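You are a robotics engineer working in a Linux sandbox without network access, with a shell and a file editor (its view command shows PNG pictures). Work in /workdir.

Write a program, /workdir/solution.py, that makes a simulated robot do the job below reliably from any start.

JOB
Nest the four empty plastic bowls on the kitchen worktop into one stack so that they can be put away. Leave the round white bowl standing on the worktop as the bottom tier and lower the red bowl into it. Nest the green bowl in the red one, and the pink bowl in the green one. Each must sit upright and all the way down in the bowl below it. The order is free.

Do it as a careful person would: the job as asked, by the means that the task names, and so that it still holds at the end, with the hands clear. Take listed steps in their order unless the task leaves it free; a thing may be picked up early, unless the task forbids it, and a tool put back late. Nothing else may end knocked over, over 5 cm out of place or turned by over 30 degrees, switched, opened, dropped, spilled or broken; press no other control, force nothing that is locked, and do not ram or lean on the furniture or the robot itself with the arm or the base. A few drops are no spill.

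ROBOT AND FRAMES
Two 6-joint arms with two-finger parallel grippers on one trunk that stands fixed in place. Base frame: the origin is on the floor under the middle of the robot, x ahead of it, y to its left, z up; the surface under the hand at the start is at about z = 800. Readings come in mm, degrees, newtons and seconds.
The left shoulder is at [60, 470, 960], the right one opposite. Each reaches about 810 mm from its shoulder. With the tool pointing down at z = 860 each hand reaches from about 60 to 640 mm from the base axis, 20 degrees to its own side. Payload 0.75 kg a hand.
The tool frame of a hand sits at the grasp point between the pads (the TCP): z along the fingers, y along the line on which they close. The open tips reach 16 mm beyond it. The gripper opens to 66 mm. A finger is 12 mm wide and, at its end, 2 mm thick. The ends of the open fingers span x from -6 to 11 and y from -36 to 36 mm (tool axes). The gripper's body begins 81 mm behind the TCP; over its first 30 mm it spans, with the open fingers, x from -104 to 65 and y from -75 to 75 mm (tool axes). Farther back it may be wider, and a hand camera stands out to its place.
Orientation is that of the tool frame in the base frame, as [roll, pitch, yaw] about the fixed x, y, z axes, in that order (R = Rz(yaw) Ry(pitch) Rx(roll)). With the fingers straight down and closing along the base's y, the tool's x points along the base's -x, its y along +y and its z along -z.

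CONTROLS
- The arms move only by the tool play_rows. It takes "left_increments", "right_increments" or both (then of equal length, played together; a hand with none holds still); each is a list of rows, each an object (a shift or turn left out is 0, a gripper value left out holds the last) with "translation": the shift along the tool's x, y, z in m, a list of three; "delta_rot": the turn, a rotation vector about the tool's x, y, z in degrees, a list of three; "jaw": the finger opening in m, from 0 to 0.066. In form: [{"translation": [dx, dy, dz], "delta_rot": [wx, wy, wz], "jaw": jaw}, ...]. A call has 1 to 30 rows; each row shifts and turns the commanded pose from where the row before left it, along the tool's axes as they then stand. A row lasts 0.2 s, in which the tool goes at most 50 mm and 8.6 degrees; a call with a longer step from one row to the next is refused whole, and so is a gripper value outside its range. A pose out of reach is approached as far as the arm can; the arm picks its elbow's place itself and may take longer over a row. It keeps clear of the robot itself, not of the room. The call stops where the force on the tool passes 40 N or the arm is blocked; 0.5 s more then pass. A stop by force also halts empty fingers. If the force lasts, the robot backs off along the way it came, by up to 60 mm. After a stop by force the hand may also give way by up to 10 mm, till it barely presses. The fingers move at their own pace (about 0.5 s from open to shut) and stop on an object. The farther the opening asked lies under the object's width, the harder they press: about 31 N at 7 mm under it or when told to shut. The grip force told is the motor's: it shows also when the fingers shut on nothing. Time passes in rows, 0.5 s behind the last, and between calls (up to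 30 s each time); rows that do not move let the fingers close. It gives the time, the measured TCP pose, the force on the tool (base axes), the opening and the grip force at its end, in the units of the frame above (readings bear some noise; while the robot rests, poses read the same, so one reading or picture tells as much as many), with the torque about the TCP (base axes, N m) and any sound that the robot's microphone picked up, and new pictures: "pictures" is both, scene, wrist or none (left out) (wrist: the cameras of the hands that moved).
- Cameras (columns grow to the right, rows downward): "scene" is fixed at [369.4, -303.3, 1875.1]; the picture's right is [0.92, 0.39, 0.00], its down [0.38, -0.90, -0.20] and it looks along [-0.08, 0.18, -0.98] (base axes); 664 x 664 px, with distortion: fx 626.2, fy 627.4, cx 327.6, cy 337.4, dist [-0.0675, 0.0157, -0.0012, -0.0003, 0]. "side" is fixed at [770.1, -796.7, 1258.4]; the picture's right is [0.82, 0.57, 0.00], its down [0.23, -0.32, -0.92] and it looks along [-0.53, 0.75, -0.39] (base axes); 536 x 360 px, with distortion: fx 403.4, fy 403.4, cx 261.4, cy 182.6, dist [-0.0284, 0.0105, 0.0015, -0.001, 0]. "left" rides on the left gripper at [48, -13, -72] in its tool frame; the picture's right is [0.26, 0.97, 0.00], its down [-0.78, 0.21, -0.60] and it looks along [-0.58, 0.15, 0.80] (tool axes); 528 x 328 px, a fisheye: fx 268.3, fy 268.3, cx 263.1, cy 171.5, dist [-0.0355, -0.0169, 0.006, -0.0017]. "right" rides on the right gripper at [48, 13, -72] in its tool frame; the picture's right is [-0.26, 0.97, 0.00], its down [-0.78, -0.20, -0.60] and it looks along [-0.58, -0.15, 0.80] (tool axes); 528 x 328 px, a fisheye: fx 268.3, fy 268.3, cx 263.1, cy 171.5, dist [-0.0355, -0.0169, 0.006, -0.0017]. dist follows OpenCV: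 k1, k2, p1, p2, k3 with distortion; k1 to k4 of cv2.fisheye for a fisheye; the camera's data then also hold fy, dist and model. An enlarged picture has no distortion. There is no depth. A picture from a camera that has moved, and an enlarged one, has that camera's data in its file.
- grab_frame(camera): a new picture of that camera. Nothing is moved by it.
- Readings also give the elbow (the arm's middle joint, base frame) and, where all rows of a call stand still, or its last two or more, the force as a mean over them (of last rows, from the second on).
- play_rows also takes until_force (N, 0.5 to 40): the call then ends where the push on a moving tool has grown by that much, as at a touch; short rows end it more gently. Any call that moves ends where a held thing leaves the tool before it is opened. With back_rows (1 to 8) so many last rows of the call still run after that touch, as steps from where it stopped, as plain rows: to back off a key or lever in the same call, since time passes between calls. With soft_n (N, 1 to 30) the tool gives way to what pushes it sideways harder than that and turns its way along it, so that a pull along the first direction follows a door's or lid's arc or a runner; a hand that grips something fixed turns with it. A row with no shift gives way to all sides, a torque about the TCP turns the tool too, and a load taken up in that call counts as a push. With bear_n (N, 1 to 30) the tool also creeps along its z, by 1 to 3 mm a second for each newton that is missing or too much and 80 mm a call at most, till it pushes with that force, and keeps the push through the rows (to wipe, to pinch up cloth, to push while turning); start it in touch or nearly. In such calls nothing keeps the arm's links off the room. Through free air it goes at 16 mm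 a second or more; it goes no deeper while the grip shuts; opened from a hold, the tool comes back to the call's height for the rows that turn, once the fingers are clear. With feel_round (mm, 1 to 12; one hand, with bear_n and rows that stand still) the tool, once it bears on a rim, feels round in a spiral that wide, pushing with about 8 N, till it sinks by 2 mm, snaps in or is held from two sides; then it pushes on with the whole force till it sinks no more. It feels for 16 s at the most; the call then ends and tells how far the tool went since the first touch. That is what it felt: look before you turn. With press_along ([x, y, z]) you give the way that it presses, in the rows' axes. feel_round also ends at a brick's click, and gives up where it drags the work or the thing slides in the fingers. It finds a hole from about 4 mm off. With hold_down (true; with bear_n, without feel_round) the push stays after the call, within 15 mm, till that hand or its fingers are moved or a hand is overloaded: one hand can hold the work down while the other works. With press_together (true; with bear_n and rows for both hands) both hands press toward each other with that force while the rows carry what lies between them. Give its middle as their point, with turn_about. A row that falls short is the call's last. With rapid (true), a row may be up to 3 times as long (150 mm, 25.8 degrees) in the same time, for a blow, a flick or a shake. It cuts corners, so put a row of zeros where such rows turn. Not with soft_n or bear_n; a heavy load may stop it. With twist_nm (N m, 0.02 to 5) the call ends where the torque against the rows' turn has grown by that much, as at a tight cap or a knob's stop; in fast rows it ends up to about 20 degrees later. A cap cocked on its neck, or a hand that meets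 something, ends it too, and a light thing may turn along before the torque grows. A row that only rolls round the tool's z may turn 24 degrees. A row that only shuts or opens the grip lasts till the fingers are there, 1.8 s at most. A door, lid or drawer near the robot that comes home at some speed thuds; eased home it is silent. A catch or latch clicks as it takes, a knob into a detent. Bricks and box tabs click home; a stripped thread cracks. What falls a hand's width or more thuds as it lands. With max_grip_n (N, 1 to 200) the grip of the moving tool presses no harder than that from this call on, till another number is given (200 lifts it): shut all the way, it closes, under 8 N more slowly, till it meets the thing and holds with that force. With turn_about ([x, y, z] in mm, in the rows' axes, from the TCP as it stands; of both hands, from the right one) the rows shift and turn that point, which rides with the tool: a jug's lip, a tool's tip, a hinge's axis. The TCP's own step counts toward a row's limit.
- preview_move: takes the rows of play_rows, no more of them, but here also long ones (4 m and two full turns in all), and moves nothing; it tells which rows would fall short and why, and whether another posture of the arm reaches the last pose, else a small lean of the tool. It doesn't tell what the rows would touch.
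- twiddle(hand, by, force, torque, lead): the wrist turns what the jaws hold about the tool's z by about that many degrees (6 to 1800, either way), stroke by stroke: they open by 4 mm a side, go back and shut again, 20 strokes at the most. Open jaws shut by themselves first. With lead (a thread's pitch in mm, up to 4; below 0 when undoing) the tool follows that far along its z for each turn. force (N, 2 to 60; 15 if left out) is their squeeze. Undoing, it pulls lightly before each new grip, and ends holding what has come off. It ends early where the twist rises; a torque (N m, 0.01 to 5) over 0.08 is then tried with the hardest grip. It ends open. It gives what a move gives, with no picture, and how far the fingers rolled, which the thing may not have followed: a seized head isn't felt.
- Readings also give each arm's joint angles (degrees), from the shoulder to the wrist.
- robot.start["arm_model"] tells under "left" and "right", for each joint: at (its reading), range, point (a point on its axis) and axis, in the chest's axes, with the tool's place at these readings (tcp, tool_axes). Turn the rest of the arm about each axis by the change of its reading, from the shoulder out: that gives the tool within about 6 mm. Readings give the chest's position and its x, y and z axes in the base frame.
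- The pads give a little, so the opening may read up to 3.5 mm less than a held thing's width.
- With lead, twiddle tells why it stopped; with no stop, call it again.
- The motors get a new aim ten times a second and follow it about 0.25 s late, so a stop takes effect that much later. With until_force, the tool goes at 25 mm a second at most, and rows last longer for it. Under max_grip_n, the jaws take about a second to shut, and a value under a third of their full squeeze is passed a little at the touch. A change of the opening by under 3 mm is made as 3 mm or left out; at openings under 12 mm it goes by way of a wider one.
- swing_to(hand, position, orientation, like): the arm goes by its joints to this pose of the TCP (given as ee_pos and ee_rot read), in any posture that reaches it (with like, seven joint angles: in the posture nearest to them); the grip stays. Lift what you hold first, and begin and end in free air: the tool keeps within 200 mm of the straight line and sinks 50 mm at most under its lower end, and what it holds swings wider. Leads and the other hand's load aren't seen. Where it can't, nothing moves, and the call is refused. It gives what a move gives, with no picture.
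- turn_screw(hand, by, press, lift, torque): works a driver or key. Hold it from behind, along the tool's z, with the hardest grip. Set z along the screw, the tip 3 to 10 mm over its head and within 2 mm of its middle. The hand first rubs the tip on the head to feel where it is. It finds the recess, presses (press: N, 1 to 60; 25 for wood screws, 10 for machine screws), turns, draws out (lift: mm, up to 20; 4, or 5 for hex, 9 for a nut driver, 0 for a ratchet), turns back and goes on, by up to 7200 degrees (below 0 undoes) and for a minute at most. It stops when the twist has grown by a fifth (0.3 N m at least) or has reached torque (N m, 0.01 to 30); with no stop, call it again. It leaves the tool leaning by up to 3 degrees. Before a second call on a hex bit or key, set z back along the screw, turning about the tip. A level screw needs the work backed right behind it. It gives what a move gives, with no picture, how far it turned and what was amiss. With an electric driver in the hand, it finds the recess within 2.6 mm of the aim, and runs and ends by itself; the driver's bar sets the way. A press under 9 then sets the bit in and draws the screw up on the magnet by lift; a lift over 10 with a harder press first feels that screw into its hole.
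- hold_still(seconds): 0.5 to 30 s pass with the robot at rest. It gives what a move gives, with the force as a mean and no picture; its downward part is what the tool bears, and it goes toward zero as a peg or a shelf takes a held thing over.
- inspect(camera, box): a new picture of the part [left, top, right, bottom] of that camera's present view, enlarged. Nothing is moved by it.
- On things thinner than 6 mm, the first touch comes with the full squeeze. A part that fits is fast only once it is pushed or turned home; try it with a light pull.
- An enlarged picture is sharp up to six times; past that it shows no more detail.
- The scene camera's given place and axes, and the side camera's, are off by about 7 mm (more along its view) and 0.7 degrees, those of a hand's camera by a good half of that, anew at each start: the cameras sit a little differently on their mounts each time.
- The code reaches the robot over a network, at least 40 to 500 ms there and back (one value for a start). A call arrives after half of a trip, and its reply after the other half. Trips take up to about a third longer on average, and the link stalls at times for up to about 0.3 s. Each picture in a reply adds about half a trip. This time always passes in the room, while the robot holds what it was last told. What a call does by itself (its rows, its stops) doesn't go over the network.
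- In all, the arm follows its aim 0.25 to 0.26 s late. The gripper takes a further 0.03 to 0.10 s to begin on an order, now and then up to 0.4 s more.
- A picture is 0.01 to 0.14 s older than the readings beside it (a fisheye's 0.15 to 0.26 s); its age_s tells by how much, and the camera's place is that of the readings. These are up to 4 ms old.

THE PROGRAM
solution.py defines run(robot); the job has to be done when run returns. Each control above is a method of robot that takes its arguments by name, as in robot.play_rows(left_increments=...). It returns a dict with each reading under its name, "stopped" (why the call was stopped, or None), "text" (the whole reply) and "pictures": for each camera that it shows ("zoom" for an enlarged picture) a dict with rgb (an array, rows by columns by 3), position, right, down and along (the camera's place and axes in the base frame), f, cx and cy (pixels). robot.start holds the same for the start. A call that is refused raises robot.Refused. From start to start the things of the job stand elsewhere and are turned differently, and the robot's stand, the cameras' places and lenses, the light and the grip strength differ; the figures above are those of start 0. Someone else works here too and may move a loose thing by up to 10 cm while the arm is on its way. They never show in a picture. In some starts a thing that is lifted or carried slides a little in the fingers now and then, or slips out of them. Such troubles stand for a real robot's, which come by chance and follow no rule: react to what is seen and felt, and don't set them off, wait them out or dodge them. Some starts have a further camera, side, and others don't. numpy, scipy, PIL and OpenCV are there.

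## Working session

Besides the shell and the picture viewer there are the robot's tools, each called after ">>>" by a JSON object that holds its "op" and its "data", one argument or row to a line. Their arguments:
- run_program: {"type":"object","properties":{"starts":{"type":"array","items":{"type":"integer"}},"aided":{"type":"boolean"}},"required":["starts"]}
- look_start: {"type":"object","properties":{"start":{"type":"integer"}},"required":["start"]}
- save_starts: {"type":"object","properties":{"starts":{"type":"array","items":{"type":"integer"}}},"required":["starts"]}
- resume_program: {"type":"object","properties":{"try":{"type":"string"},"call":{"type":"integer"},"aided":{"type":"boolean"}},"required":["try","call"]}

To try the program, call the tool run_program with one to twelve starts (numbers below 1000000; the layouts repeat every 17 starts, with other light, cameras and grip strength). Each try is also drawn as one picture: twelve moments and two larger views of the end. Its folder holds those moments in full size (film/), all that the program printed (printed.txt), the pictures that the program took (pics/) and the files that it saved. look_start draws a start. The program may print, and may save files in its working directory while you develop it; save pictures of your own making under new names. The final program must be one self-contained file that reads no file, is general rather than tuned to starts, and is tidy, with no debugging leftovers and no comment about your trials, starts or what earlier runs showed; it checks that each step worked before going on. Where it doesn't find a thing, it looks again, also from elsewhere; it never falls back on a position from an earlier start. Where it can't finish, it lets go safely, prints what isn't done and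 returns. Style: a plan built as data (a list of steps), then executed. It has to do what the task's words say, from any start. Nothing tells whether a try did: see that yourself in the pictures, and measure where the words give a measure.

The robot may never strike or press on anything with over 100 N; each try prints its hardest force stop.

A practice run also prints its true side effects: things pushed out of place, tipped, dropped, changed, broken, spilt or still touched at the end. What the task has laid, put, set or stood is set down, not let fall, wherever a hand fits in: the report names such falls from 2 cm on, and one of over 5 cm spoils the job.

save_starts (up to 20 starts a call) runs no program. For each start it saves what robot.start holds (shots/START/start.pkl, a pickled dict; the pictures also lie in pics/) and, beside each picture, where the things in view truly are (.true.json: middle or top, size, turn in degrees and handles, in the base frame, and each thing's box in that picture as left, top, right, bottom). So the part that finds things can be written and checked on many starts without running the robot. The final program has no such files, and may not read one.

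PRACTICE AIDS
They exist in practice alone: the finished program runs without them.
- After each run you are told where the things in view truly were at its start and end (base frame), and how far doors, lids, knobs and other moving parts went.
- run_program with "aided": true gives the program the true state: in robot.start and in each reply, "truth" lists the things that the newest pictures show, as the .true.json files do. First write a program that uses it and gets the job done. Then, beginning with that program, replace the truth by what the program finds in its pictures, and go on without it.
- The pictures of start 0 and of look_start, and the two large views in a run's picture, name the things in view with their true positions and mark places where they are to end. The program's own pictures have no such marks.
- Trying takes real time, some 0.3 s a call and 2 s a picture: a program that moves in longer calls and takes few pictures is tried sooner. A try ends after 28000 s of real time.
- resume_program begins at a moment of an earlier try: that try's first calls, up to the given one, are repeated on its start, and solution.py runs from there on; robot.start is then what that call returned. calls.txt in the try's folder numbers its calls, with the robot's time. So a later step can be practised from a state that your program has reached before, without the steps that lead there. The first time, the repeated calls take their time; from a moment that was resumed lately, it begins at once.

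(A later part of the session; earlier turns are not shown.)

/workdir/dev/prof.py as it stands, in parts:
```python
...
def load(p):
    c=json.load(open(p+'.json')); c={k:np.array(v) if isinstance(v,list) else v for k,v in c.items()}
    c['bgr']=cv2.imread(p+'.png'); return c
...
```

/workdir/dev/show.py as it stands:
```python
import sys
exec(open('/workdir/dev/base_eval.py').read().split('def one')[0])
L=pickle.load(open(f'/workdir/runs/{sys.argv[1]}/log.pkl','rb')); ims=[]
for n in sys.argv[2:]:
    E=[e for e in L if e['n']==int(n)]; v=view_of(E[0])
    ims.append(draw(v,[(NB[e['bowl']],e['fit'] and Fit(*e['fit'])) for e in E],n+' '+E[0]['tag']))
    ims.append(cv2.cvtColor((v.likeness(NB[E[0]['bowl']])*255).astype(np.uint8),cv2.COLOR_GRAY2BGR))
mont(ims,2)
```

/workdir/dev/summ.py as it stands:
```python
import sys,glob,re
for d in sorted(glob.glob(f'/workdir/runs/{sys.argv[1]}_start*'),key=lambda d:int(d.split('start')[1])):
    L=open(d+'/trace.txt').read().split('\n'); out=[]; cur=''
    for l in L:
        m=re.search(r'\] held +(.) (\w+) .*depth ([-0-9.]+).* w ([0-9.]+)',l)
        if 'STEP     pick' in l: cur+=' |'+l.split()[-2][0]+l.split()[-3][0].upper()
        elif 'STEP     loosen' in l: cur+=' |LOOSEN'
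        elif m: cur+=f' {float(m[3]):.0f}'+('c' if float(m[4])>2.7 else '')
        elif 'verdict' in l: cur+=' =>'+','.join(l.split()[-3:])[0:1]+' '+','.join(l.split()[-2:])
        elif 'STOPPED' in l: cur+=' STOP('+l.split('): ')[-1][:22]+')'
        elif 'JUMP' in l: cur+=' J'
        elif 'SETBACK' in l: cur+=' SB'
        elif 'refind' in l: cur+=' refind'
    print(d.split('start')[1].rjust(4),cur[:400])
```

>>> {"op": "run_program", "data": {
  "starts": [100,101,102,103,104,105,106,107,108,109,110,111]
}}

```text
start 100: the program ran to its end; ended at 132 s after 97 calls; force stops 0; side effects: none; picture: runs/014_start100/film.png
truly, at the start (base frame, mm): soup bowl middle [496.0, -410.0, 830.0], turned -150.0 degrees; soup bowl middle [437.0, -146.0, 836.0], turned -91.0 degrees; dessert bowl middle [387.0, 29.0, 828.0], turned -88.0 degrees; coconut bowl middle [395.0, 304.0, 831.0], turned 169.0 degrees; steel fork middle [725.0, -150.0, 889.0], turned -178.0 degrees; rice paddle middle [760.0, -160.0, 899.0], turned 0.0 degrees
truly, at the end (base frame, mm): soup bowl middle [433.0, -150.0, 834.0], turned -123.0 degrees; soup bowl middle [433.0, -148.0, 836.0], turned -89.0 degrees; dessert bowl middle [433.0, -150.0, 836.0], turned -122.0 degrees; coconut bowl middle [433.0, -150.0, 848.0], turned 130.0 degrees
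truly, parts that move: bike handlebar turns from -60 (shut) to 60 (open) degrees: -42 at the start, -42 to -42 on the way, -42 at the end
The four bowls are nested.

start 101: the program ran to its end; ended at 119 s after 81 calls; force stops 0; side effects: none; picture: runs/014_start101/film.png
truly, at the start (base frame, mm): soup bowl middle [507.0, -340.0, 830.0], turned -27.0 degrees; soup bowl middle [455.0, -100.0, 836.0], turned -90.0 degrees; dessert bowl middle [462.0, 131.0, 828.0], turned -5.0 degrees; coconut bowl middle [456.0, 309.0, 831.0], turned 97.0 degrees
truly, at the end (base frame, mm): soup bowl middle [452.0, -99.0, 834.0], turned -16.0 degrees; soup bowl middle [452.0, -101.0, 836.0], turned -88.0 degrees; dessert bowl middle [452.0, -100.0, 836.0], turned -16.0 degrees; coconut bowl middle [452.0, -100.0, 848.0], turned 56.0 degrees
truly, parts that move: bike handlebar turns from -60 (shut) to 60 (open) degrees: -42 at the start, -42 to -42 on the way, -42 at the end
The four bowls are nested.

start 102: the program ran to its end; ended at 127 s after 74 calls; force stops 0; side effects: none; picture: runs/014_start102/film.png
truly, at the start (base frame, mm): soup bowl middle [414.0, -336.0, 830.0], turned -141.0 degrees; soup bowl middle [405.0, -100.0, 836.0], turned -90.0 degrees; dessert bowl middle [383.0, 89.0, 828.0], turned -85.0 degrees; coconut bowl middle [400.0, 250.0, 831.0], turned -90.0 degrees; steel fork middle [725.0, -100.0, 889.0], turned -178.0 degrees
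truly, at the end (base frame, mm): soup bowl middle [403.0, -105.0, 834.0], turned -111.0 degrees; soup bowl middle [404.0, -105.0, 836.0], turned -90.0 degrees; dessert bowl middle [403.0, -105.0, 837.0], turned -74.0 degrees; coconut bowl middle [403.0, -105.0, 848.0], turned -110.0 degrees
The four bowls are nested.

start 103: the program ran to its end; ended at 108 s after 77 calls; force stops 0; side effects: none; picture: runs/014_start103/film.png
truly, at the start (base frame, mm): soup bowl middle [428.0, -360.0, 830.0], turned -151.0 degrees; soup bowl middle [405.0, -100.0, 836.0], turned -90.0 degrees; dessert bowl middle [400.0, 80.0, 828.0], turned -90.0 degrees; coconut bowl middle [400.0, 250.0, 831.0], turned -90.0 degrees
truly, at the end (base frame, mm): soup bowl middle [411.0, -110.0, 834.0], turned -115.0 degrees; soup bowl middle [411.0, -110.0, 836.0], turned -91.0 degrees; dessert bowl middle [411.0, -110.0, 836.0], turned -114.0 degrees; coconut bowl middle [411.0, -110.0, 848.0], turned -114.0 degrees
The four bowls are nested.

start 104: the program ran to its end; ended at 131 s after 95 calls; force stops 0; side effects: none; picture: runs/014_start104/film.png
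truly, at the start (base frame, mm): soup bowl middle [474.0, -374.0, 830.0], turned -171.0 degrees; soup bowl middle [466.0, -142.0, 836.0], turned 21.0 degrees; dessert bowl middle [436.0, 61.0, 828.0], turned -88.0 degrees; coconut bowl middle [455.0, 315.0, 831.0], turned -85.0 degrees; steel fork middle [775.0, -100.0, 889.0], turned -178.0 degrees
truly, at the end (base frame, mm): soup bowl middle [461.0, -145.0, 834.0], turned -161.0 degrees; soup bowl middle [461.0, -143.0, 836.0], turned 23.0 degrees; dessert bowl middle [461.0, -144.0, 836.0], turned -124.0 degrees; coconut bowl middle [461.0, -144.0, 848.0], turned -124.0 degrees
truly, parts that move: bike handlebar turns from -60 (shut) to 60 (open) degrees: -42 at the start, -42 to -42 on the way, -42 at the end
The four bowls are nested.

start 105: the program ran to its end; ended at 141 s after 103 calls; force stops 0; side effects: none; picture: runs/014_start105/film.png
truly, at the start (base frame, mm): soup bowl middle [500.0, -401.0, 830.0], turned -83.0 degrees; soup bowl middle [587.0, -120.0, 836.0], turned -103.0 degrees; dessert bowl middle [450.0, 80.0, 828.0], turned -90.0 degrees; coconut bowl middle [446.0, 316.0, 831.0], turned -179.0 degrees
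truly, at the end (base frame, mm): soup bowl middle [577.0, -125.0, 834.0], turned -66.0 degrees; soup bowl middle [579.0, -123.0, 836.0], turned -101.0 degrees; dessert bowl middle [577.0, -125.0, 836.0], turned -136.0 degrees; coconut bowl middle [577.0, -125.0, 848.0], turned 116.0 degrees
truly, parts that move: bike handlebar turns from -60 (shut) to 60 (open) degrees: -42 at the start, -42 to -42 on the way, -42 at the end
The four bowls are nested.

start 106: the program ran to its end; ended at 145 s after 95 calls; force stops 0; side effects: none; picture: runs/014_start106/film.png
truly, at the start (base frame, mm): soup bowl middle [521.0, -333.0, 830.0], turned -89.0 degrees; soup bowl middle [536.0, -150.0, 836.0], turned -84.0 degrees; dessert bowl middle [496.0, 51.0, 828.0], turned 117.0 degrees; coconut bowl middle [501.0, 293.0, 831.0], turned -117.0 degrees
truly, at the end (base frame, mm): soup bowl middle [532.0, -151.0, 834.0], turned -52.0 degrees; soup bowl middle [534.0, -151.0, 836.0], turned -85.0 degrees; dessert bowl middle [532.0, -150.0, 836.0], turned 89.0 degrees; coconut bowl middle [532.0, -150.0, 848.0], turned -163.0 degrees
The four bowls are nested.

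start 107: the program ran to its end; ended at 140 s after 85 calls; force stops 1, the hardest at 40 N; side effects: none; picture: runs/014_start107/film.png
truly, at the start (base frame, mm): soup bowl middle [536.0, -328.0, 830.0], turned -94.0 degrees; soup bowl middle [455.0, -100.0, 836.0], turned -90.0 degrees; dessert bowl middle [450.0, 80.0, 828.0], turned -90.0 degrees; coconut bowl middle [453.0, 275.0, 831.0], turned -80.0 degrees
truly, at the end (base frame, mm): soup bowl middle [449.0, -101.0, 834.0], turned -54.0 degrees; soup bowl middle [450.0, -103.0, 836.0], turned -90.0 degrees; dessert bowl middle [449.0, -101.0, 836.0], turned -94.0 degrees; coconut bowl middle [449.0, -101.0, 848.0], turned -94.0 degrees
The four bowls are nested.

start 108: the program ran to its end; ended at 113 s after 76 calls; force stops 0; side effects: none; picture: runs/014_start108/film.png
truly, at the start (base frame, mm): soup bowl middle [428.0, -360.0, 830.0], turned -21.0 degrees; soup bowl middle [405.0, -100.0, 836.0], turned -90.0 degrees; dessert bowl middle [399.0, 127.0, 828.0], turned 81.0 degrees; coconut bowl middle [398.0, 381.0, 831.0], turned -117.0 degrees; steel fork middle [725.0, -100.0, 889.0], turned -178.0 degrees
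truly, at the end (base frame, mm): soup bowl middle [402.0, -100.0, 834.0], turned 21.0 degrees; soup bowl middle [401.0, -102.0, 836.0], turned -88.0 degrees; dessert bowl middle [402.0, -100.0, 836.0], turned 54.0 degrees; coconut bowl middle [402.0, -100.0, 848.0], turned -162.0 degrees
truly, parts that move: bike handlebar turns from -60 (shut) to 60 (open) degrees: -42 at the start, -42 to -42 on the way, -42 at the end
The four bowls are nested.

start 109: the program ran to its end; ended at 104 s after 75 calls; force stops 0; side effects: none; picture: runs/014_start109/film.png
truly, at the start (base frame, mm): soup bowl middle [489.0, -299.0, 830.0], turned 110.0 degrees; soup bowl middle [455.0, -100.0, 836.0], turned -90.0 degrees; dessert bowl middle [442.0, 92.0, 828.0], turned -105.0 degrees; coconut bowl middle [457.0, 291.0, 831.0], turned 94.0 degrees
truly, at the end (base frame, mm): soup bowl middle [446.0, -101.0, 834.0], turned 130.0 degrees; soup bowl middle [447.0, -103.0, 836.0], turned -87.0 degrees; dessert bowl middle [446.0, -101.0, 836.0], turned -120.0 degrees; coconut bowl middle [446.0, -101.0, 848.0], turned 60.0 degrees
truly, parts that move: bike handlebar turns from -60 (shut) to 60 (open) degrees: -42 at the start, -42 to -42 on the way, -42 at the end
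The four bowls are nested.

start 110: the program ran to its end; ended at 125 s after 77 calls; force stops 0; side effects: none; picture: runs/014_start110/film.png
truly, at the start (base frame, mm): soup bowl middle [510.0, -305.0, 830.0], turned -163.0 degrees; soup bowl middle [403.0, -67.0, 836.0], turned -82.0 degrees; dessert bowl middle [389.0, 125.0, 828.0], turned -165.0 degrees; coconut bowl middle [401.0, 332.0, 831.0], turned -165.0 degrees; steel fork middle [725.0, -100.0, 889.0], turned -178.0 degrees
truly, at the end (base frame, mm): soup bowl middle [398.0, -67.0, 834.0], turned -146.0 degrees; soup bowl middle [399.0, -69.0, 836.0], turned -77.0 degrees; dessert bowl middle [398.0, -67.0, 836.0], turned -180.0 degrees; coconut bowl middle [398.0, -67.0, 848.0], turned -180.0 degrees
truly, parts that move: bike handlebar turns from -60 (shut) to 60 (open) degrees: -42 at the start, -42 to -42 on the way, -42 at the end
The four bowls are nested.

start 111: the program ran to its end; ended at 145 s after 99 calls; force stops 0; side effects: none; picture: runs/014_start111/film.png
truly, at the start (base frame, mm): soup bowl middle [527.0, -357.0, 830.0], turned 59.0 degrees; soup bowl middle [455.0, -100.0, 836.0], turned -90.0 degrees; dessert bowl middle [450.0, 80.0, 828.0], turned -90.0 degrees; coconut bowl middle [446.0, 262.0, 831.0], turned -72.0 degrees; saucepan middle [182.0, -968.0, 948.0], turned -140.0 degrees; back burner knob middle [20.0, -748.0, 823.0], turned to 0.0 degrees (shut 0.0, open 160.0); rice cooker lever middle [554.0, -950.0, 868.0], slid to -0.0 (shut 0.0, open 18.0); oil bottle cap middle [700.0, -828.0, 991.0], turned -90.0 degrees
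truly, at the end (base frame, mm): soup bowl middle [448.0, -104.0, 834.0], turned 95.0 degrees; soup bowl middle [450.0, -102.0, 836.0], turned -87.0 degrees; dessert bowl middle [449.0, -104.0, 836.0], turned -83.0 degrees; coconut bowl middle [449.0, -104.0, 848.0], turned -83.0 degrees
truly, parts that move: back burner knob turns from 0 (shut) to 160 (open) degrees: 0 at the start, 0 to 0 on the way, 0 at the end; rice cooker lever slides from 0 (shut) to 18 (open) mm: -0 at the start, -0 to -0 on the way, -0 at the end
The four bowls are nested.
```

```bash
cd /workdir && python3 dev/summ.py 014; grep -B3 -A6 STOPPED runs/014_start107/trace.txt | cut -c1-220
```

```text
 100  |rR 30 28 29 =>T -0.6,2.1 |gR 27c 28c 29c =>T -1.1,3.7 |pL 30 30 28 |pR 28 28 28 =>T -2.0,1.8
 101  |rR J 30 30 28 =>T -1.5,1.6 |gL 28c 30c 29c =>T -1.4,1.9 |pL 31 31 29 =>T -1.4,0.8
 102  |rR 26 28 29 =>T 0.3,3.2 |gR 28 30 29 =>T -0.9,2.5 |pL 26 15 15 =>T -0.8,1.8
 103  |rR 29 22 23 =>T -0.7,1.2 |gR 26 27 24 =>T -1.3,3.5 |pL 27 28 28 =>T -0.8,1.2
 104  |rR 30 30 27 =>T -0.8,0.6 |gR 26c 28c 27c =>T -0.7,1.8 |pL 29c 28c 27c |pR 28 29 33 =>T -1.4,1.8
 105  |rR 28 28 31 =>T -1.3,1.4 |gR 31c 28c 30c =>T -0.9,1.7 |pL 28 27 27 |pR 28 28 28 =>T -1.0,0.2
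 106  |rR J 27 21 20 =>T -0.7,0.3 |gR 27c 25c 26c =>T 1.7,4.5 |pL 29 14 14 |pR 26c 25c 24c =>T -1.3,2.1
 107  |rR J 30c 31c J 29c 32c =>T -1.3,0.5 |gR 29c 26c J 26c 26c =>T -0.4,2.0 |pL 27 STOP(the force on the tool ) 27 27 =>T -1.1,1.2
 108  |rR 28c 28c 30c =>T -1.3,1.5 |gR 31 30 29 =>T -0.9,2.0 |pL 31 27 30 =>T -1.6,1.0
 109  |rR 29 31 30 =>T 1.3,0.8 |gR 28 28 27 =>T -1.2,1.7 |pL 28 19 18 =>T -1.8,1.2
 110  |rR 30c 27c 26c =>T -1.5,0.9 |gR 27 30 30 =>T -0.3,1.8 |pL 29c 29c 30c =>T -0.7,2.2
 111  |rR 27 27 29 =>T -1.8,0.7 |gR 29 27 26 =>T -1.9,0.6 |pL 25 25 24 |pR 27 24 23 =>T -1.5,1.5
      mv 70 l miss [-0.2 -0.8 -1.1] q3 122.7 F [ -0.4  -1.3 -11.9] w 2.1
[ 70 115.7] lifted   
      mv 71 l miss [ 2.3  5.7 -7.3] q3 38.1 F [-35.2   0.5  -7.6] w 2.1
   STOPPED 72 stopped in row 3 (left hand): the force on the tool passed its limit at 40 N (the readings are from after the stop); the commanded pose is now the measured one
      mv 73 l miss [  0.2   0.5 -12.4] q3 40.9 F [37.3 -1.1  3.5] w 2.1
      mv 74 l miss [ 0.  -0.7 -2.7] q3 41.3 F [38.5 -1.5  2.3] w 2.1
[ 75 124.6] held     l pink  sh 0.31/0.57 at [ 450.1 -109.2  954.6] n [ 0.  -0.5] depth 27.2 tool [ 2.5 62.2 12.6] [-1.3 20.4] w 2.1
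[ 75 124.6] base     l white sh 0.18/0.22 at [ 447.1 -106.1  871.6] n [ 0. -0.] rel [ 3.1 -3.1 82.9]
[ 75 124.6] aside    11.488769406024403 18.0
      mv 76 l miss [-0.9  0.1 -1.8] q3 52.8 F [34.9 -1.5 -2.5] w 2.1
```

View /workdir/runs/014_start107/film.png

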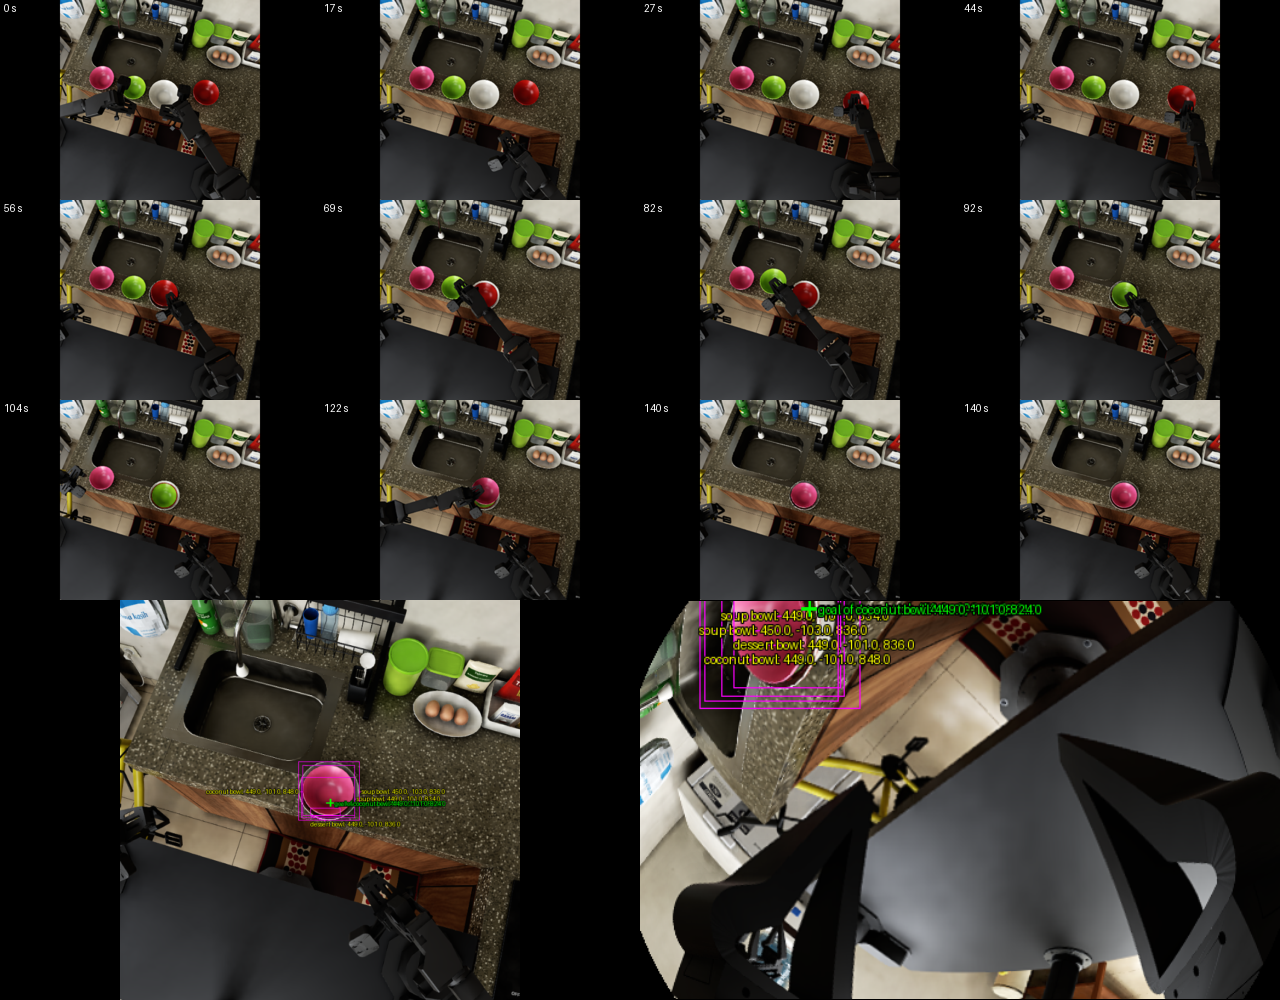

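```bash
cd /workdir && cp solution.py dev/dev_014.py && grep -v "  mv " runs/014_start107/trace.txt | cut -c1-190 | sed -n 6,62p
```

```text
[  7  19.1] STEP     pick right red None
[  9  24.7] sight    r red   sh 0.75/0.78 at [ 540.1 -329.2  865.6] n [-3.2 -1.5]
[ 11  27.5] sight    r red   sh 0.40/0.44 at [ 486.9 -392.8  859.8] n [-0.   1.7]
[ 11  27.5] JUMP     76.58581373282237
[ 14  32.5] sight    r red   sh 0.74/0.83 at [ 488.1 -397.7  861.9] n [-0.6 -2.1]
[ 16  35.2] sight    r red   sh 0.78/0.84 at [ 488.5 -400.4  859.3] n [-0.  -0.1]
[ 18  38.0] sight    r red   sh 0.66/0.79 at [ 489.1 -399.7  859.7] n [ 0.1 -0.2]
[ 18  38.0] side     0
[ 18  38.0] before shut [-1.1 -0.2 -0.3]
[ 19  39.8] shut     4.0
[ 21  41.4] held     r red   sh 0.31/0.57 at [ 488.1 -399.6  877. ] n [0.9 0.3] depth 29.7 tool [  1.6 -64.2  12.5] [ -0.3 -21.7] w 4.2
[ 21  41.4] STEP     nest right red None
[ 21  41.4] aside    0.0 1.8283146180605145
[ 22  44.0] lifted   
[ 24  47.9] held     r red   sh 0.30/0.57 at [479.  -91.4 953.3] n [-0.1  2. ] depth 30.9 tool [  1.5 -63.8  12.4] [ -0.4 -22.5] w 4.2
[ 24  47.9] base     r white sh 0.28/0.28 at [454.5 -96.3 872.4] n [-0.  0.] rel [24.4  4.9 80.9]
[ 24  47.9] JUMP     23.372167904488464
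[ 24  47.9] aside    0.0 2.0070299333081585
[ 26  49.9] held     r red   sh 0.28/0.57 at [453.3 -97.5 949.5] n [0.1 0.5] depth 29.3 tool [  1.5 -64.   13.4] [ -0.6 -22. ] w 4.2
[ 26  49.9] base     r white sh 0.19/0.19 at [455.4 -97.6 872.1] n [ 0. -0.] rel [-2.1  0.1 77.4]
[ 26  49.9] aside    0.0 2.1086362571139152
[ 29  54.0] held     r red   sh 0.29/0.57 at [454.6 -97.5 905.4] n [ 1.1 -0.3] depth 32.0 tool [  1.4 -63.6  11.7] [  0.2 -22.9] w 4.2
[ 29  54.0] base     r white sh 0.21/0.23 at [455.7 -97.  873. ] n [-0.  0.] rel [-1.1 -0.5 32.5]
[ 29  54.0] aside    0.0 2.052513032833195
[ 31  56.2] base     r white sh 0.12/0.26 at [454.4 -97.1 873.7] n [-0.1  0. ] rel [ 3.7 -1.  12.8]
[ 31  56.2] gap      20.0 [ 3.7 -1.  19.8]
[ 31  56.2] release  
[ 32  58.0] opened   
[ 33  60.0] out      
[ 33  60.0] STEP     check right red None
[ 35  61.9] after    r red   sh 0.92/1.00 at [ 452.9 -105.7  863.1] n [-0.2 -0.4]
[ 35  61.9] after    r white sh 0.82/0.85 at [ 452.3 -103.3  871.5] n [0.2 0.6] rel [ 0.5 -2.5 -8.3]
[ 35  61.9] verdict  True -1.3 0.5
[ 36  65.3] STEP     pick right green None
[ 38  69.3] sight    r green sh 0.82/0.95 at [451.4  83.4 853.8] n [-1.  -0.6]
[ 40  71.9] sight    r green sh 0.80/0.84 at [449.5  83.1 854.5] n [0.8 0.8]
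[ 43  75.6] sight    r green sh 0.65/0.80 at [449.5  84.7 856.4] n [ 0.2 -0.2]
[ 43  75.6] side     0
[ 43  75.6] before shut [1.2 0.7 1. ]
[ 44  77.4] shut     3.6
[ 46  79.0] held     r green sh 0.33/0.59 at [453.2  78.5 871.1] n [ 1.3 -1.3] depth 28.6 tool [  9.8 -60.3  10.1] [  2. -20.] w 3.6
[ 46  79.0] STEP     nest right green None
[ 46  79.0] aside    10.760033025886777 -9.542282533366926
[ 47  81.8] lifted   
[ 49  84.9] held     r green sh 0.38/0.61 at [ 424.8 -110.8  954.7] n [-0.6 -0.7] depth 26.3 tool [ 10.  -60.4  11.7] [  1.5 -19.5] w 3.6
[ 49  84.9] base     r white None
[ 49  84.9] base     r red   sh 0.21/0.23 at [ 454.2 -103.6  863.9] n [-0.1  0. ] rel [-29.3  -7.3  90.8]
[ 49  84.9] JUMP     27.544329410346197
[ 49  84.9] aside    12.112255055450525 -9.661349283250972
[ 51  86.9] held     r green sh 0.32/0.60 at [ 454.4 -104.2  957. ] n [-0.4 -0.5] depth 26.1 tool [ 10.  -60.5  11.8] [  1.5 -19.4] w 3.6
[ 51  86.9] base     r white sh 0.21/0.21 at [ 452.7 -103.   872.2] n [-0.  0.] rel [ 1.7 -1.1 84.8]
[ 51  86.9] aside    11.9643581446053 -9.662709111549864
[ 53  89.9] held     r green sh 0.34/0.60 at [ 452.5 -105.8  903.9] n [ 0.6 -0. ] depth 26.3 tool [ 10.  -60.4  11.6] [  1.8 -19.3] w 3.6
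[ 53  89.9] base     r white sh 0.17/0.17 at [ 453.1 -101.4  872.5] n [0. 0.] rel [-0.6 -4.4 31.4]
[ 53  89.9] aside    11.91302891612797 -9.706589341702774
[ 55  92.0] base     r white sh 0.20/0.21 at [ 452.7 -100.5  873. ] n [0. 0.] rel [ 0.4  0.1 13.6]
[ 55  92.0] gap      20.0 [ 0.4  0.1 19.6]
```

>>> {"op": "run_program", "data": {
  "starts": [112,113,114,115,116,117,118,119,120,121,122,123]
}}

```text
start 112: the program ran to its end; ended at 131 s after 95 calls; force stops 0; side effects: none; picture: runs/015_start112/film.png
truly, at the start (base frame, mm): soup bowl middle [530.0, -306.0, 830.0], turned 13.0 degrees; soup bowl middle [526.0, -80.0, 836.0], turned 94.0 degrees; dessert bowl middle [517.0, 121.0, 828.0], turned -1.0 degrees; coconut bowl middle [502.0, 322.0, 831.0], turned -74.0 degrees
truly, at the end (base frame, mm): soup bowl middle [524.0, -81.0, 834.0], turned 21.0 degrees; soup bowl middle [526.0, -80.0, 836.0], turned 94.0 degrees; dessert bowl middle [524.0, -81.0, 836.0], turned -12.0 degrees; coconut bowl middle [524.0, -81.0, 848.0], turned -120.0 degrees
truly, parts that move: bike handlebar turns from -60 (shut) to 60 (open) degrees: -42 at the start, -42 to -42 on the way, -42 at the end
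The four bowls are nested.

start 113: the program ran to its end; ended at 122 s after 91 calls; force stops 0; side effects: none; picture: runs/015_start113/film.png
truly, at the start (base frame, mm): soup bowl middle [405.0, -305.0, 830.0], turned 122.0 degrees; soup bowl middle [405.0, -100.0, 836.0], turned -90.0 degrees; dessert bowl middle [400.0, 80.0, 828.0], turned -90.0 degrees; coconut bowl middle [395.0, 277.0, 831.0], turned 167.0 degrees
truly, at the end (base frame, mm): soup bowl middle [383.0, -120.0, 834.0], turned 134.0 degrees; soup bowl middle [383.0, -122.0, 836.0], turned -81.0 degrees; dessert bowl middle [383.0, -120.0, 836.0], turned -117.0 degrees; coconut bowl middle [383.0, -120.0, 848.0], turned 135.0 degrees
Setback: the right hand was stopped in row 4 (right hand): the held thing left the tool; the commanded pose is now the measured one
The four bowls are nested.

start 114: the program ran to its end; ended at 172 s after 111 calls; force stops 0; side effects: none; picture: runs/015_start114/film.png
truly, at the start (base frame, mm): soup bowl middle [555.0, -281.0, 830.0], turned -86.0 degrees; soup bowl middle [557.0, -81.0, 836.0], turned 85.0 degrees; dessert bowl middle [508.0, 131.0, 828.0], turned -92.0 degrees; coconut bowl middle [495.0, 388.0, 831.0], turned -162.0 degrees; saucepan middle [232.0, -968.0, 948.0], turned -140.0 degrees; back burner knob middle [70.0, -748.0, 823.0], turned to 0.0 degrees (shut 0.0, open 160.0); rice cooker lever middle [603.0, -950.0, 868.0], slid to -0.0 (shut 0.0, open 18.0); oil bottle cap middle [750.0, -828.0, 991.0], turned -90.0 degrees
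truly, at the end (base frame, mm): soup bowl middle [553.0, -82.0, 834.0], turned -53.0 degrees; soup bowl middle [555.0, -82.0, 836.0], turned 87.0 degrees; dessert bowl middle [553.0, -82.0, 836.0], turned -89.0 degrees; coconut bowl middle [553.0, -82.0, 848.0], turned 163.0 degrees
truly, parts that move: back burner knob turns from 0 (shut) to 160 (open) degrees: 0 at the start, 0 to 0 on the way, 0 at the end; rice cooker lever slides from 0 (shut) to 18 (open) mm: -0 at the start, -0 to -0 on the way, -0 at the end; bike handlebar turns from -60 (shut) to 60 (open) degrees: -42 at the start, -42 to -42 on the way, -42 at the end
The four bowls are nested.

start 115: the program ran to its end; ended at 133 s after 92 calls; force stops 0; side effects: none; picture: runs/015_start115/film.png
truly, at the start (base frame, mm): soup bowl middle [465.0, -334.0, 830.0], turned -178.0 degrees; soup bowl middle [455.0, -150.0, 836.0], turned -90.0 degrees; dessert bowl middle [450.0, 30.0, 828.0], turned -90.0 degrees; coconut bowl middle [449.0, 266.0, 831.0], turned -53.0 degrees
truly, at the end (base frame, mm): soup bowl middle [451.0, -153.0, 834.0], turned -161.0 degrees; soup bowl middle [452.0, -151.0, 836.0], turned -88.0 degrees; dessert bowl middle [452.0, -153.0, 836.0], turned -89.0 degrees; coconut bowl middle [451.0, -153.0, 848.0], turned -53.0 degrees
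truly, parts that move: bike handlebar turns from -60 (shut) to 60 (open) degrees: -42 at the start, -42 to -42 on the way, -42 at the end
The four bowls are nested.

start 116: the program ran to its end; ended at 123 s after 75 calls; force stops 0; side effects: none; picture: runs/015_start116/film.png
truly, at the start (base frame, mm): soup bowl middle [475.0, -329.0, 830.0], turned 86.0 degrees; soup bowl middle [405.0, -100.0, 836.0], turned -90.0 degrees; dessert bowl middle [400.0, 80.0, 828.0], turned -90.0 degrees; coconut bowl middle [391.0, 265.0, 831.0], turned -177.0 degrees; steel fork middle [725.0, -100.0, 889.0], turned -178.0 degrees
truly, at the end (base frame, mm): soup bowl middle [402.0, -99.0, 834.0], turned 94.0 degrees; soup bowl middle [402.0, -101.0, 836.0], turned -88.0 degrees; dessert bowl middle [402.0, -99.0, 836.0], turned -80.0 degrees; coconut bowl middle [402.0, -99.0, 848.0], turned 172.0 degrees
The four bowls are nested.

start 117: the program ran to its end; ended at 173 s after 122 calls; force stops 0; side effects: none; picture: runs/015_start117/film.png
truly, at the start (base frame, mm): soup bowl middle [496.0, -410.0, 830.0], turned -150.0 degrees; soup bowl middle [437.0, -146.0, 836.0], turned -91.0 degrees; dessert bowl middle [387.0, 29.0, 828.0], turned -88.0 degrees; coconut bowl middle [395.0, 304.0, 831.0], turned 169.0 degrees
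truly, at the end (base frame, mm): soup bowl middle [436.0, -150.0, 834.0], turned -133.0 degrees; soup bowl middle [435.0, -149.0, 836.0], turned -94.0 degrees; dessert bowl middle [437.0, -150.0, 836.0], turned -132.0 degrees; coconut bowl middle [437.0, -150.0, 848.0], turned -168.0 degrees
truly, parts that move: bike handlebar turns from -60 (shut) to 60 (open) degrees: -42 at the start, -42 to -42 on the way, -42 at the end
Setback: the pink bowl does not sit upright and all the way down in the stack
Setback: the pink bowl does not sit upright and all the way down in the stack
The four bowls are nested.

start 118: the program ran to its end; ended at 107 s after 77 calls; force stops 0; side effects: none; picture: runs/015_start118/film.png
truly, at the start (base frame, mm): soup bowl middle [507.0, -340.0, 830.0], turned -27.0 degrees; soup bowl middle [455.0, -100.0, 836.0], turned -90.0 degrees; dessert bowl middle [462.0, 131.0, 828.0], turned -5.0 degrees; coconut bowl middle [456.0, 309.0, 831.0], turned 97.0 degrees
truly, at the end (base frame, mm): soup bowl middle [453.0, -98.0, 834.0], turned -12.0 degrees; soup bowl middle [453.0, -100.0, 836.0], turned -86.0 degrees; dessert bowl middle [453.0, -99.0, 836.0], turned -11.0 degrees; coconut bowl middle [453.0, -99.0, 848.0], turned 61.0 degrees
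truly, parts that move: bike handlebar turns from -60 (shut) to 60 (open) degrees: -42 at the start, -42 to -42 on the way, -42 at the end
The four bowls are nested.

start 119: the program ran to its end; ended at 106 s after 80 calls; force stops 0; side effects: none; picture: runs/015_start119/film.png
truly, at the start (base frame, mm): soup bowl middle [414.0, -336.0, 830.0], turned -141.0 degrees; soup bowl middle [405.0, -100.0, 836.0], turned -90.0 degrees; dessert bowl middle [383.0, 89.0, 828.0], turned -85.0 degrees; coconut bowl middle [400.0, 250.0, 831.0], turned -90.0 degrees; steel fork middle [725.0, -100.0, 889.0], turned -178.0 degrees
truly, at the end (base frame, mm): soup bowl middle [400.0, -102.0, 835.0], turned -111.0 degrees; soup bowl middle [401.0, -102.0, 836.0], turned -92.0 degrees; dessert bowl middle [400.0, -102.0, 837.0], turned -73.0 degrees; coconut bowl middle [400.0, -102.0, 849.0], turned -109.0 degrees
The four bowls are nested.

start 120: the program ran to its end; ended at 112 s after 78 calls; force stops 0; side effects: none; picture: runs/015_start120/film.png
truly, at the start (base frame, mm): soup bowl middle [428.0, -360.0, 830.0], turned -151.0 degrees; soup bowl middle [405.0, -100.0, 836.0], turned -90.0 degrees; dessert bowl middle [400.0, 80.0, 828.0], turned -90.0 degrees; coconut bowl middle [400.0, 250.0, 831.0], turned -90.0 degrees
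truly, at the end (base frame, mm): soup bowl middle [402.0, -104.0, 834.0], turned -115.0 degrees; soup bowl middle [402.0, -103.0, 836.0], turned -89.0 degrees; dessert bowl middle [402.0, -104.0, 836.0], turned -76.0 degrees; coconut bowl middle [402.0, -104.0, 848.0], turned -112.0 degrees
truly, parts that move: bike handlebar turns from -60 (shut) to 60 (open) degrees: -42 at the start, -42 to -42 on the way, -42 at the end
The four bowls are nested.

start 121: the program ran to its end; ended at 180 s after 136 calls; force stops 0; side effects: none; picture: runs/015_start121/film.png
truly, at the start (base frame, mm): soup bowl middle [474.0, -374.0, 830.0], turned -171.0 degrees; soup bowl middle [466.0, -142.0, 836.0], turned 21.0 degrees; dessert bowl middle [436.0, 61.0, 828.0], turned -88.0 degrees; coconut bowl middle [455.0, 315.0, 831.0], turned -85.0 degrees
truly, at the end (base frame, mm): soup bowl middle [459.0, -141.0, 834.0], turned -160.0 degrees; soup bowl middle [459.0, -140.0, 836.0], turned 24.0 degrees; dessert bowl middle [459.0, -141.0, 836.0], turned -125.0 degrees; coconut bowl middle [459.0, -141.0, 848.0], turned -89.0 degrees
truly, parts that move: bike handlebar turns from -60 (shut) to 60 (open) degrees: -42 at the start, -42 to -42 on the way, -42 at the end
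Setback: the pink bowl does not sit upright and all the way down in the stack
Setback: the pink bowl does not sit upright and all the way down in the stack
The four bowls are nested.

start 122: the program ran to its end; ended at 154 s after 106 calls; force stops 0; side effects: none; picture: runs/015_start122/film.png
truly, at the start (base frame, mm): soup bowl middle [500.0, -401.0, 830.0], turned -83.0 degrees; soup bowl middle [587.0, -120.0, 836.0], turned -103.0 degrees; dessert bowl middle [450.0, 80.0, 828.0], turned -90.0 degrees; coconut bowl middle [446.0, 316.0, 831.0], turned -179.0 degrees
truly, at the end (base frame, mm): soup bowl middle [579.0, -124.0, 834.0], turned -62.0 degrees; soup bowl middle [580.0, -123.0, 836.0], turned -102.0 degrees; dessert bowl middle [579.0, -124.0, 836.0], turned -133.0 degrees; coconut bowl middle [579.0, -124.0, 848.0], turned 119.0 degrees
truly, parts that move: bike handlebar turns from -60 (shut) to 60 (open) degrees: -42 at the start, -42 to -42 on the way, -42 at the end
The four bowls are nested.

start 123: the program ran to its end; ended at 191 s after 112 calls; force stops 0; side effects: none; picture: runs/015_start123/film.png
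truly, at the start (base frame, mm): soup bowl middle [521.0, -333.0, 830.0], turned -89.0 degrees; soup bowl middle [536.0, -150.0, 836.0], turned -84.0 degrees; dessert bowl middle [496.0, 51.0, 828.0], turned 117.0 degrees; coconut bowl middle [501.0, 293.0, 831.0], turned -117.0 degrees; saucepan middle [232.0, -968.0, 948.0], turned -140.0 degrees; back burner knob middle [70.0, -748.0, 823.0], turned to 0.0 degrees (shut 0.0, open 160.0); rice cooker lever middle [603.0, -950.0, 868.0], slid to -0.0 (shut 0.0, open 18.0)
truly, at the end (base frame, mm): soup bowl middle [528.0, -146.0, 834.0], turned -49.0 degrees; soup bowl middle [528.0, -145.0, 836.0], turned -89.0 degrees; dessert bowl middle [528.0, -146.0, 836.0], turned 136.0 degrees; coconut bowl middle [528.0, -146.0, 848.0], turned -152.0 degrees
truly, parts that move: back burner knob turns from 0 (shut) to 160 (open) degrees: 0 at the start, 0 to 0 on the way, 0 at the end; rice cooker lever slides from 0 (shut) to 18 (open) mm: -0 at the start, -0 to -0 on the way, -0 at the end
Setback: the green bowl does not sit upright and all the way down in the stack
The four bowls are nested.
```

```bash
cd /workdir && python3 dev/summ.py 015; grep -B14 -A22 STOPPED runs/015_start113/trace.txt | cut -c1-200
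```

```text
 112  |rR 29 34 21 =>T 1.1,1.2 |gR 25 26 24 =>T -0.9,1.6 |pL 28 26 26 |pR 30 33 31 =>T -1.1,0.7
 113  |rR J 36c 48 48 STOP(the held thing left th) SB =>T -0.5,1.2 |gR 29c 31c 33c =>T -1.3,2.2 |pL 27 31 29 =>T -0.9,0.6
 114  |rR 29c 28c 29c =>T -0.6,1.2 |gL 28 24 26 |gR 29c 28c 26c =>T -1.3,1.8 |pL 26 19 20 |pR 30c 30c 30c =>T -0.7,2.2
 115  |rR 32 24 30 =>T -0.9,0.9 |gR 26 25 25 =>T -1.6,2.1 |pL 24 26 30 |pR 31c 28c 30c =>T -1.2,0.5
 116  |rR 31 28 28 =>T -1.9,1.1 |gR 25 20 17 =>T -0.1,1.7 |pL 29c 27c 27c =>T -1.3,0.1
 117  |rR 34 32 30 =>T -1.3,1.1 |gR 30c 29c 32c =>T -1.3,2.3 |pL 28 21 21 =>F 3.2,4.2 =>F 2.4,1.0 SB |LOOSEN 16 18 =>F 2.6,1.6 =>F 4.0,2.4 SB |LOOSEN 12c 10c =>T -1.2,1.7
 118  |rR 30 29 29 =>T -1.1,1.9 |gR 29 27 29 =>T -0.3,1.8 |pL 29 32 31 =>T -1.0,0.9
 119  |rR 26 27 28 =>T 0.4,2.8 |gR 25 24 26 =>T -0.7,2.5 |pL J 26 27 J 27 28 =>T 0.4,3.1
 120  |rR 30 28 29 =>T -0.3,1.3 |gR 27 25 27 =>T -1.4,2.3 |pL J 30c 29c 29c =>T -1.1,0.9
 121  |rR 33 21 20 =>T -1.2,0.6 |gR 32c 31c 32c =>T -1.2,2.3 |pL 30c 28c 28c |pR 31 32 34 =>F 2.7,3.1 =>F 1.8,1.2 SB |LOOSEN 13 8 =>F 4.1,0.4 =>F 4.2,0.4 SB |LOOSEN 17c 18c =>T -1.5,1.5
 122  |rR 28 28 30 =>T 0.3,0.5 |gR J 27c 28c 27c =>T -0.9,1.7 |pL 26 26 26 |pR 32 30 30 =>T -1.2,1.4
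 123  |rR 28c 32c 29c =>T -1.2,0.9 |gR 27 27 27 =>F 3.3,8.3 =>F 3.6,8.6 SB |LOOSEN 7 6 =>T -1.1,2.1 |pL 27 27 26 |pR 29c 29c 27c =>T -1.8,2.7
[ 26  41.3] aside    0.0 18.0
      mv 27 r miss [-1.3  2.3  1.4] q3 114.8 F [3.6 0.8 6. ] w 2.6
      mv 28 r miss [ 0.5 -0.1  0.1] q3 115.0 F [2.6 1.5 6.6] w 2.6
[ 29  44.9] held     r red   sh 0.18/0.29 at [403.1 -95.5 902.4] n [-0.1  0.4] depth 48.1 tool [  3.5 -62.2  -1.5] [  2.5 -25.3] w 2.6
[ 29  44.9] base     r white sh 0.13/0.13 at [401.2 -95.1 871.2] n [0. 0.] rel [ 1.9 -0.4 31.3]
[ 29  44.9] aside    0.0 18.0
      mv 30 r miss [ 4.3 -0.3  8.9] q3 115.7 F [-1.3  0.6 14.7] w 2.6
      mv 31 r miss [4.3 0.4 8. ] q3 116.2 F [ 3.7  1.2 22.9] w 2.6
      mv 32 r miss [3.7 0.8 7.4] q3 116.3 F [ 2.   2.4 25.7] w 2.6
      mv 33 r miss [1.9 1.4 5.8] q3 116.5 F [-4.7  3.4 27.8] w 3.1
[ 34  50.2] base     r white sh 0.12/0.12 at [401.5 -97.9 871.2] n [ 0. -0.] rel [-0.9  5.4 19.6]
[ 34  50.2] gap      20.0 [-0.9  5.4 26.6]
[ 34  50.2] release  
[ 35  51.3] opened   
   STOPPED 36 stopped in row 4 (right hand): the held thing left the tool; the commanded pose is now the measured one
[ 36  53.2] SETBACK  the right hand was stopped in row 4 (right hand): the held thing left the tool; the commanded pose is now the measured one
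      mv 39 r miss [-0.5 -0.6 -2.9] q3 119.9 F [ 4.5  0.1 -7.9] w 12.0
      mv 40 r miss [-1.1 -0.5  1.5] q3 128.9 F [ 6.4  0.5 -0.2] w 65.5
[ 41  59.7] found    None pink (array([399.3, 291.1, 861.1]), np.float64(0.99))
[ 41  59.7] found    None green (array([403.5,  93.7, 856.9]), np.float64(0.92))
[ 41  59.7] found    None red (array([ 392.2, -107.8,  860.2]), np.float64(0.85))
[ 41  59.7] survey   red
[ 41  59.7] STEP     check right red None
      mv 42 r miss [-0.   1.5 -1.7] q3 115.2 F [-13.4   1.1  -2.4] w 65.5
[ 43  62.2] after    r red   sh 0.83/0.88 at [ 387.1 -121.8  860.1] n [0.2 1.2]
[ 43  62.2] after    r white sh 0.60/0.69 at [ 384.9 -121.   867.6] n [-0.1  0.7] rel [ 2.2 -0.8 -7.5]
[ 43  62.2] verdict  True -0.5 1.2
      mv 44 r miss [ 1.5 -0.9  0.1] q3 129.2 F [11.2 -0.6  3.9] w 65.5
[ 44  64.4] STEP     pick right green None
      mv 45 r miss [-1.9  1.7 -9.7] q3 76.6 F [-19.4   1.2  -3.7] w 65.5
[ 46  67.8] sight    r green sh 0.73/0.78 at [396.3  82.3 851.8] n [-0.8  0.5]
      mv 47 r miss [-0.6 -2.8 -0.7] q3 78.9 F [ 3.1 -0.   5.2] w 31.7
[ 48  69.8] sight    r green sh 0.68/0.75 at [395.1  83.7 851.1] n [-0.  0.]
      mv 49 r miss [ 0.3 -0.1  0.2] q3 74.8 F [-19.9  -1.2   2.6] w 31.7
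[ 50  71.7] sight    r green sh 0.57/0.70 at [396.1  84.  852.5] n [ 0.4 -0. ]
[ 50  71.7] side     0
[ 50  71.7] before shut [ 0.5 -1.  -1.1]
```

View /workdir/runs/015_start113/film.png

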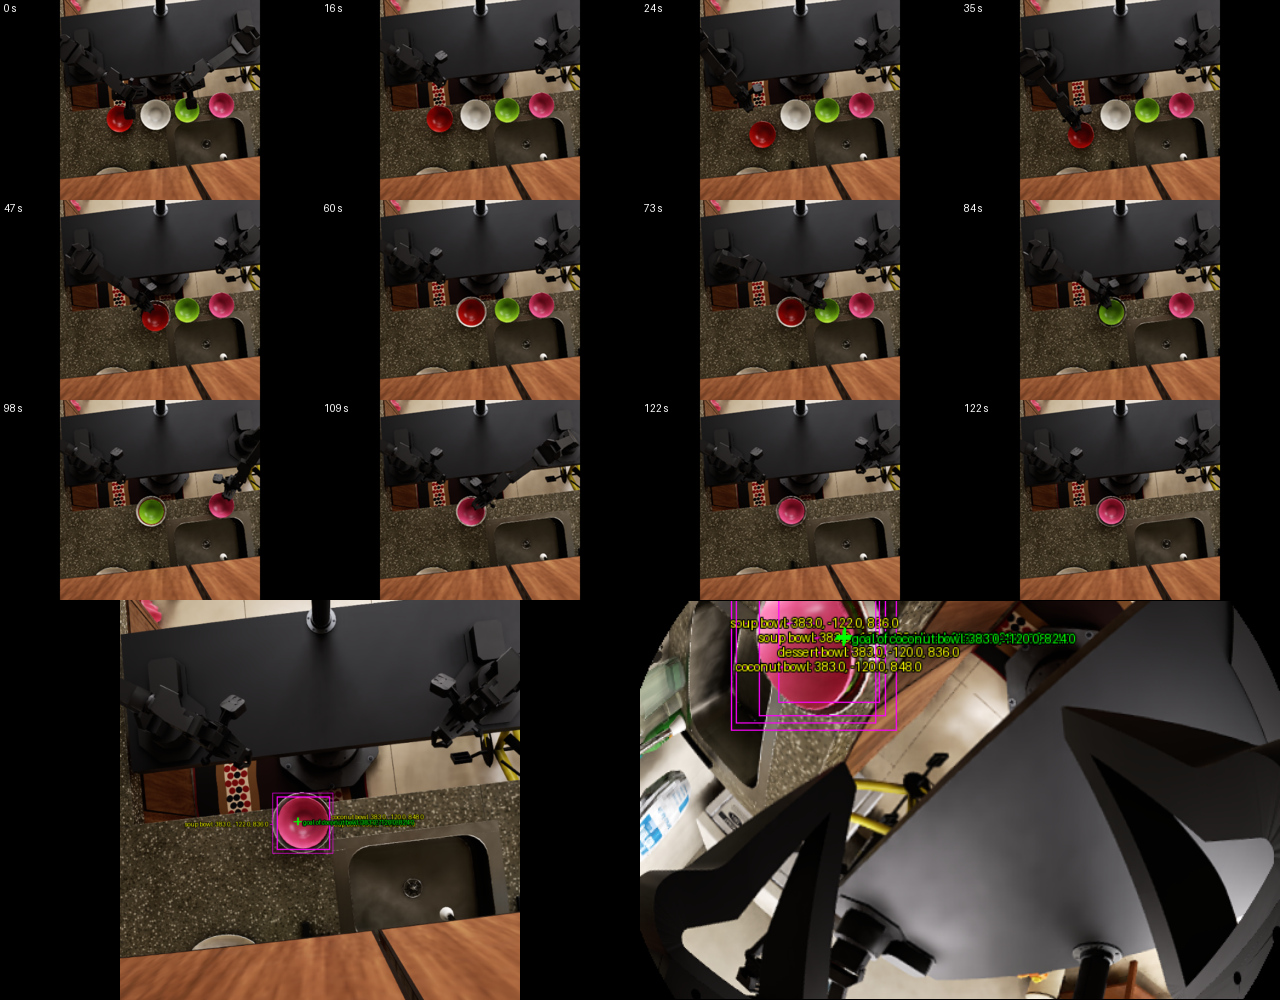

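```bash
cd /workdir && grep -v "  mv " runs/015_start113/trace.txt | cut -c1-190 | sed -n 6,24p; python3 - <<'EOF'
import pickle
print([(e['n'],e['tag']) for e in pickle.load(open('/workdir/runs/015_start113/log.pkl','rb'))][:14])
EOF
python3 dev/show.py 015_start113 $(grep "held     r red" runs/015_start113/trace.txt | sed 's/\[ *\([0-9]*\).*/\1/')
```

```text
[  7  17.9] STEP     pick right red None
[  9  21.4] sight    r red   sh 0.69/0.72 at [ 406.5 -306.4  859.7] n [-1.9  2.1]
[ 11  23.9] sight    r red   sh 0.84/0.84 at [ 477.2 -289.   857.3] n [-0.7 -0. ]
[ 11  23.9] JUMP     74.79310458072393
[ 14  27.7] sight    r red   sh 0.72/0.74 at [ 490.6 -293.9  856.9] n [0.5 0. ]
[ 16  29.9] sight    r red   sh 0.64/0.67 at [ 490.9 -292.6  858. ] n [ 0.3 -0.3]
[ 18  31.9] sight    r red   sh 0.63/0.69 at [ 491.6 -292.3  857.6] n [-0.3 -0.4]
[ 18  31.9] side     0
[ 18  31.9] before shut [-1.9  0.3  2.6]
[ 21  35.0] shut     2.9
[ 23  36.4] held     r red   sh 0.22/0.28 at [ 489.8 -300.4  881.4] n [ 1.5 -2.9] depth 36.0 tool [ 11.5 -64.    5.4] [  3.3 -20.7] w 2.9
[ 23  36.4] STEP     nest right red None
[ 23  36.4] aside    0.0 -11.426751551073414
[ 24  38.3] lifted   
[ 26  41.3] held     r red   sh 0.18/0.28 at [402.7 -84.2 959.4] n [1.9 4.3] depth 47.5 tool [  4.4 -62.4  -1.2] [  2.9 -25. ] w 2.6
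[ 26  41.3] base     r white sh 0.14/0.14 at [403.7 -96.3 871. ] n [0. 0.] rel [-1.1 12.1 88.4]
[ 26  41.3] aside    0.0 18.0
[ 29  44.9] held     r red   sh 0.18/0.29 at [403.1 -95.5 902.4] n [-0.1  0.4] depth 48.1 tool [  3.5 -62.2  -1.5] [  2.5 -25.3] w 2.6
[ 29  44.9] base     r white sh 0.13/0.13 at [401.2 -95.1 871.2] n [0. 0.] rel [ 1.9 -0.4 31.3]
[(9, 'sight'), (11, 'sight'), (14, 'sight'), (16, 'sight'), (18, 'sight'), (23, 'held'), (26, 'held'), (26, 'base'), (29, 'held'), (29, 'base'), (34, 'base'), (43, 'after'), (43, 'after'), (46, 'sight')]
```

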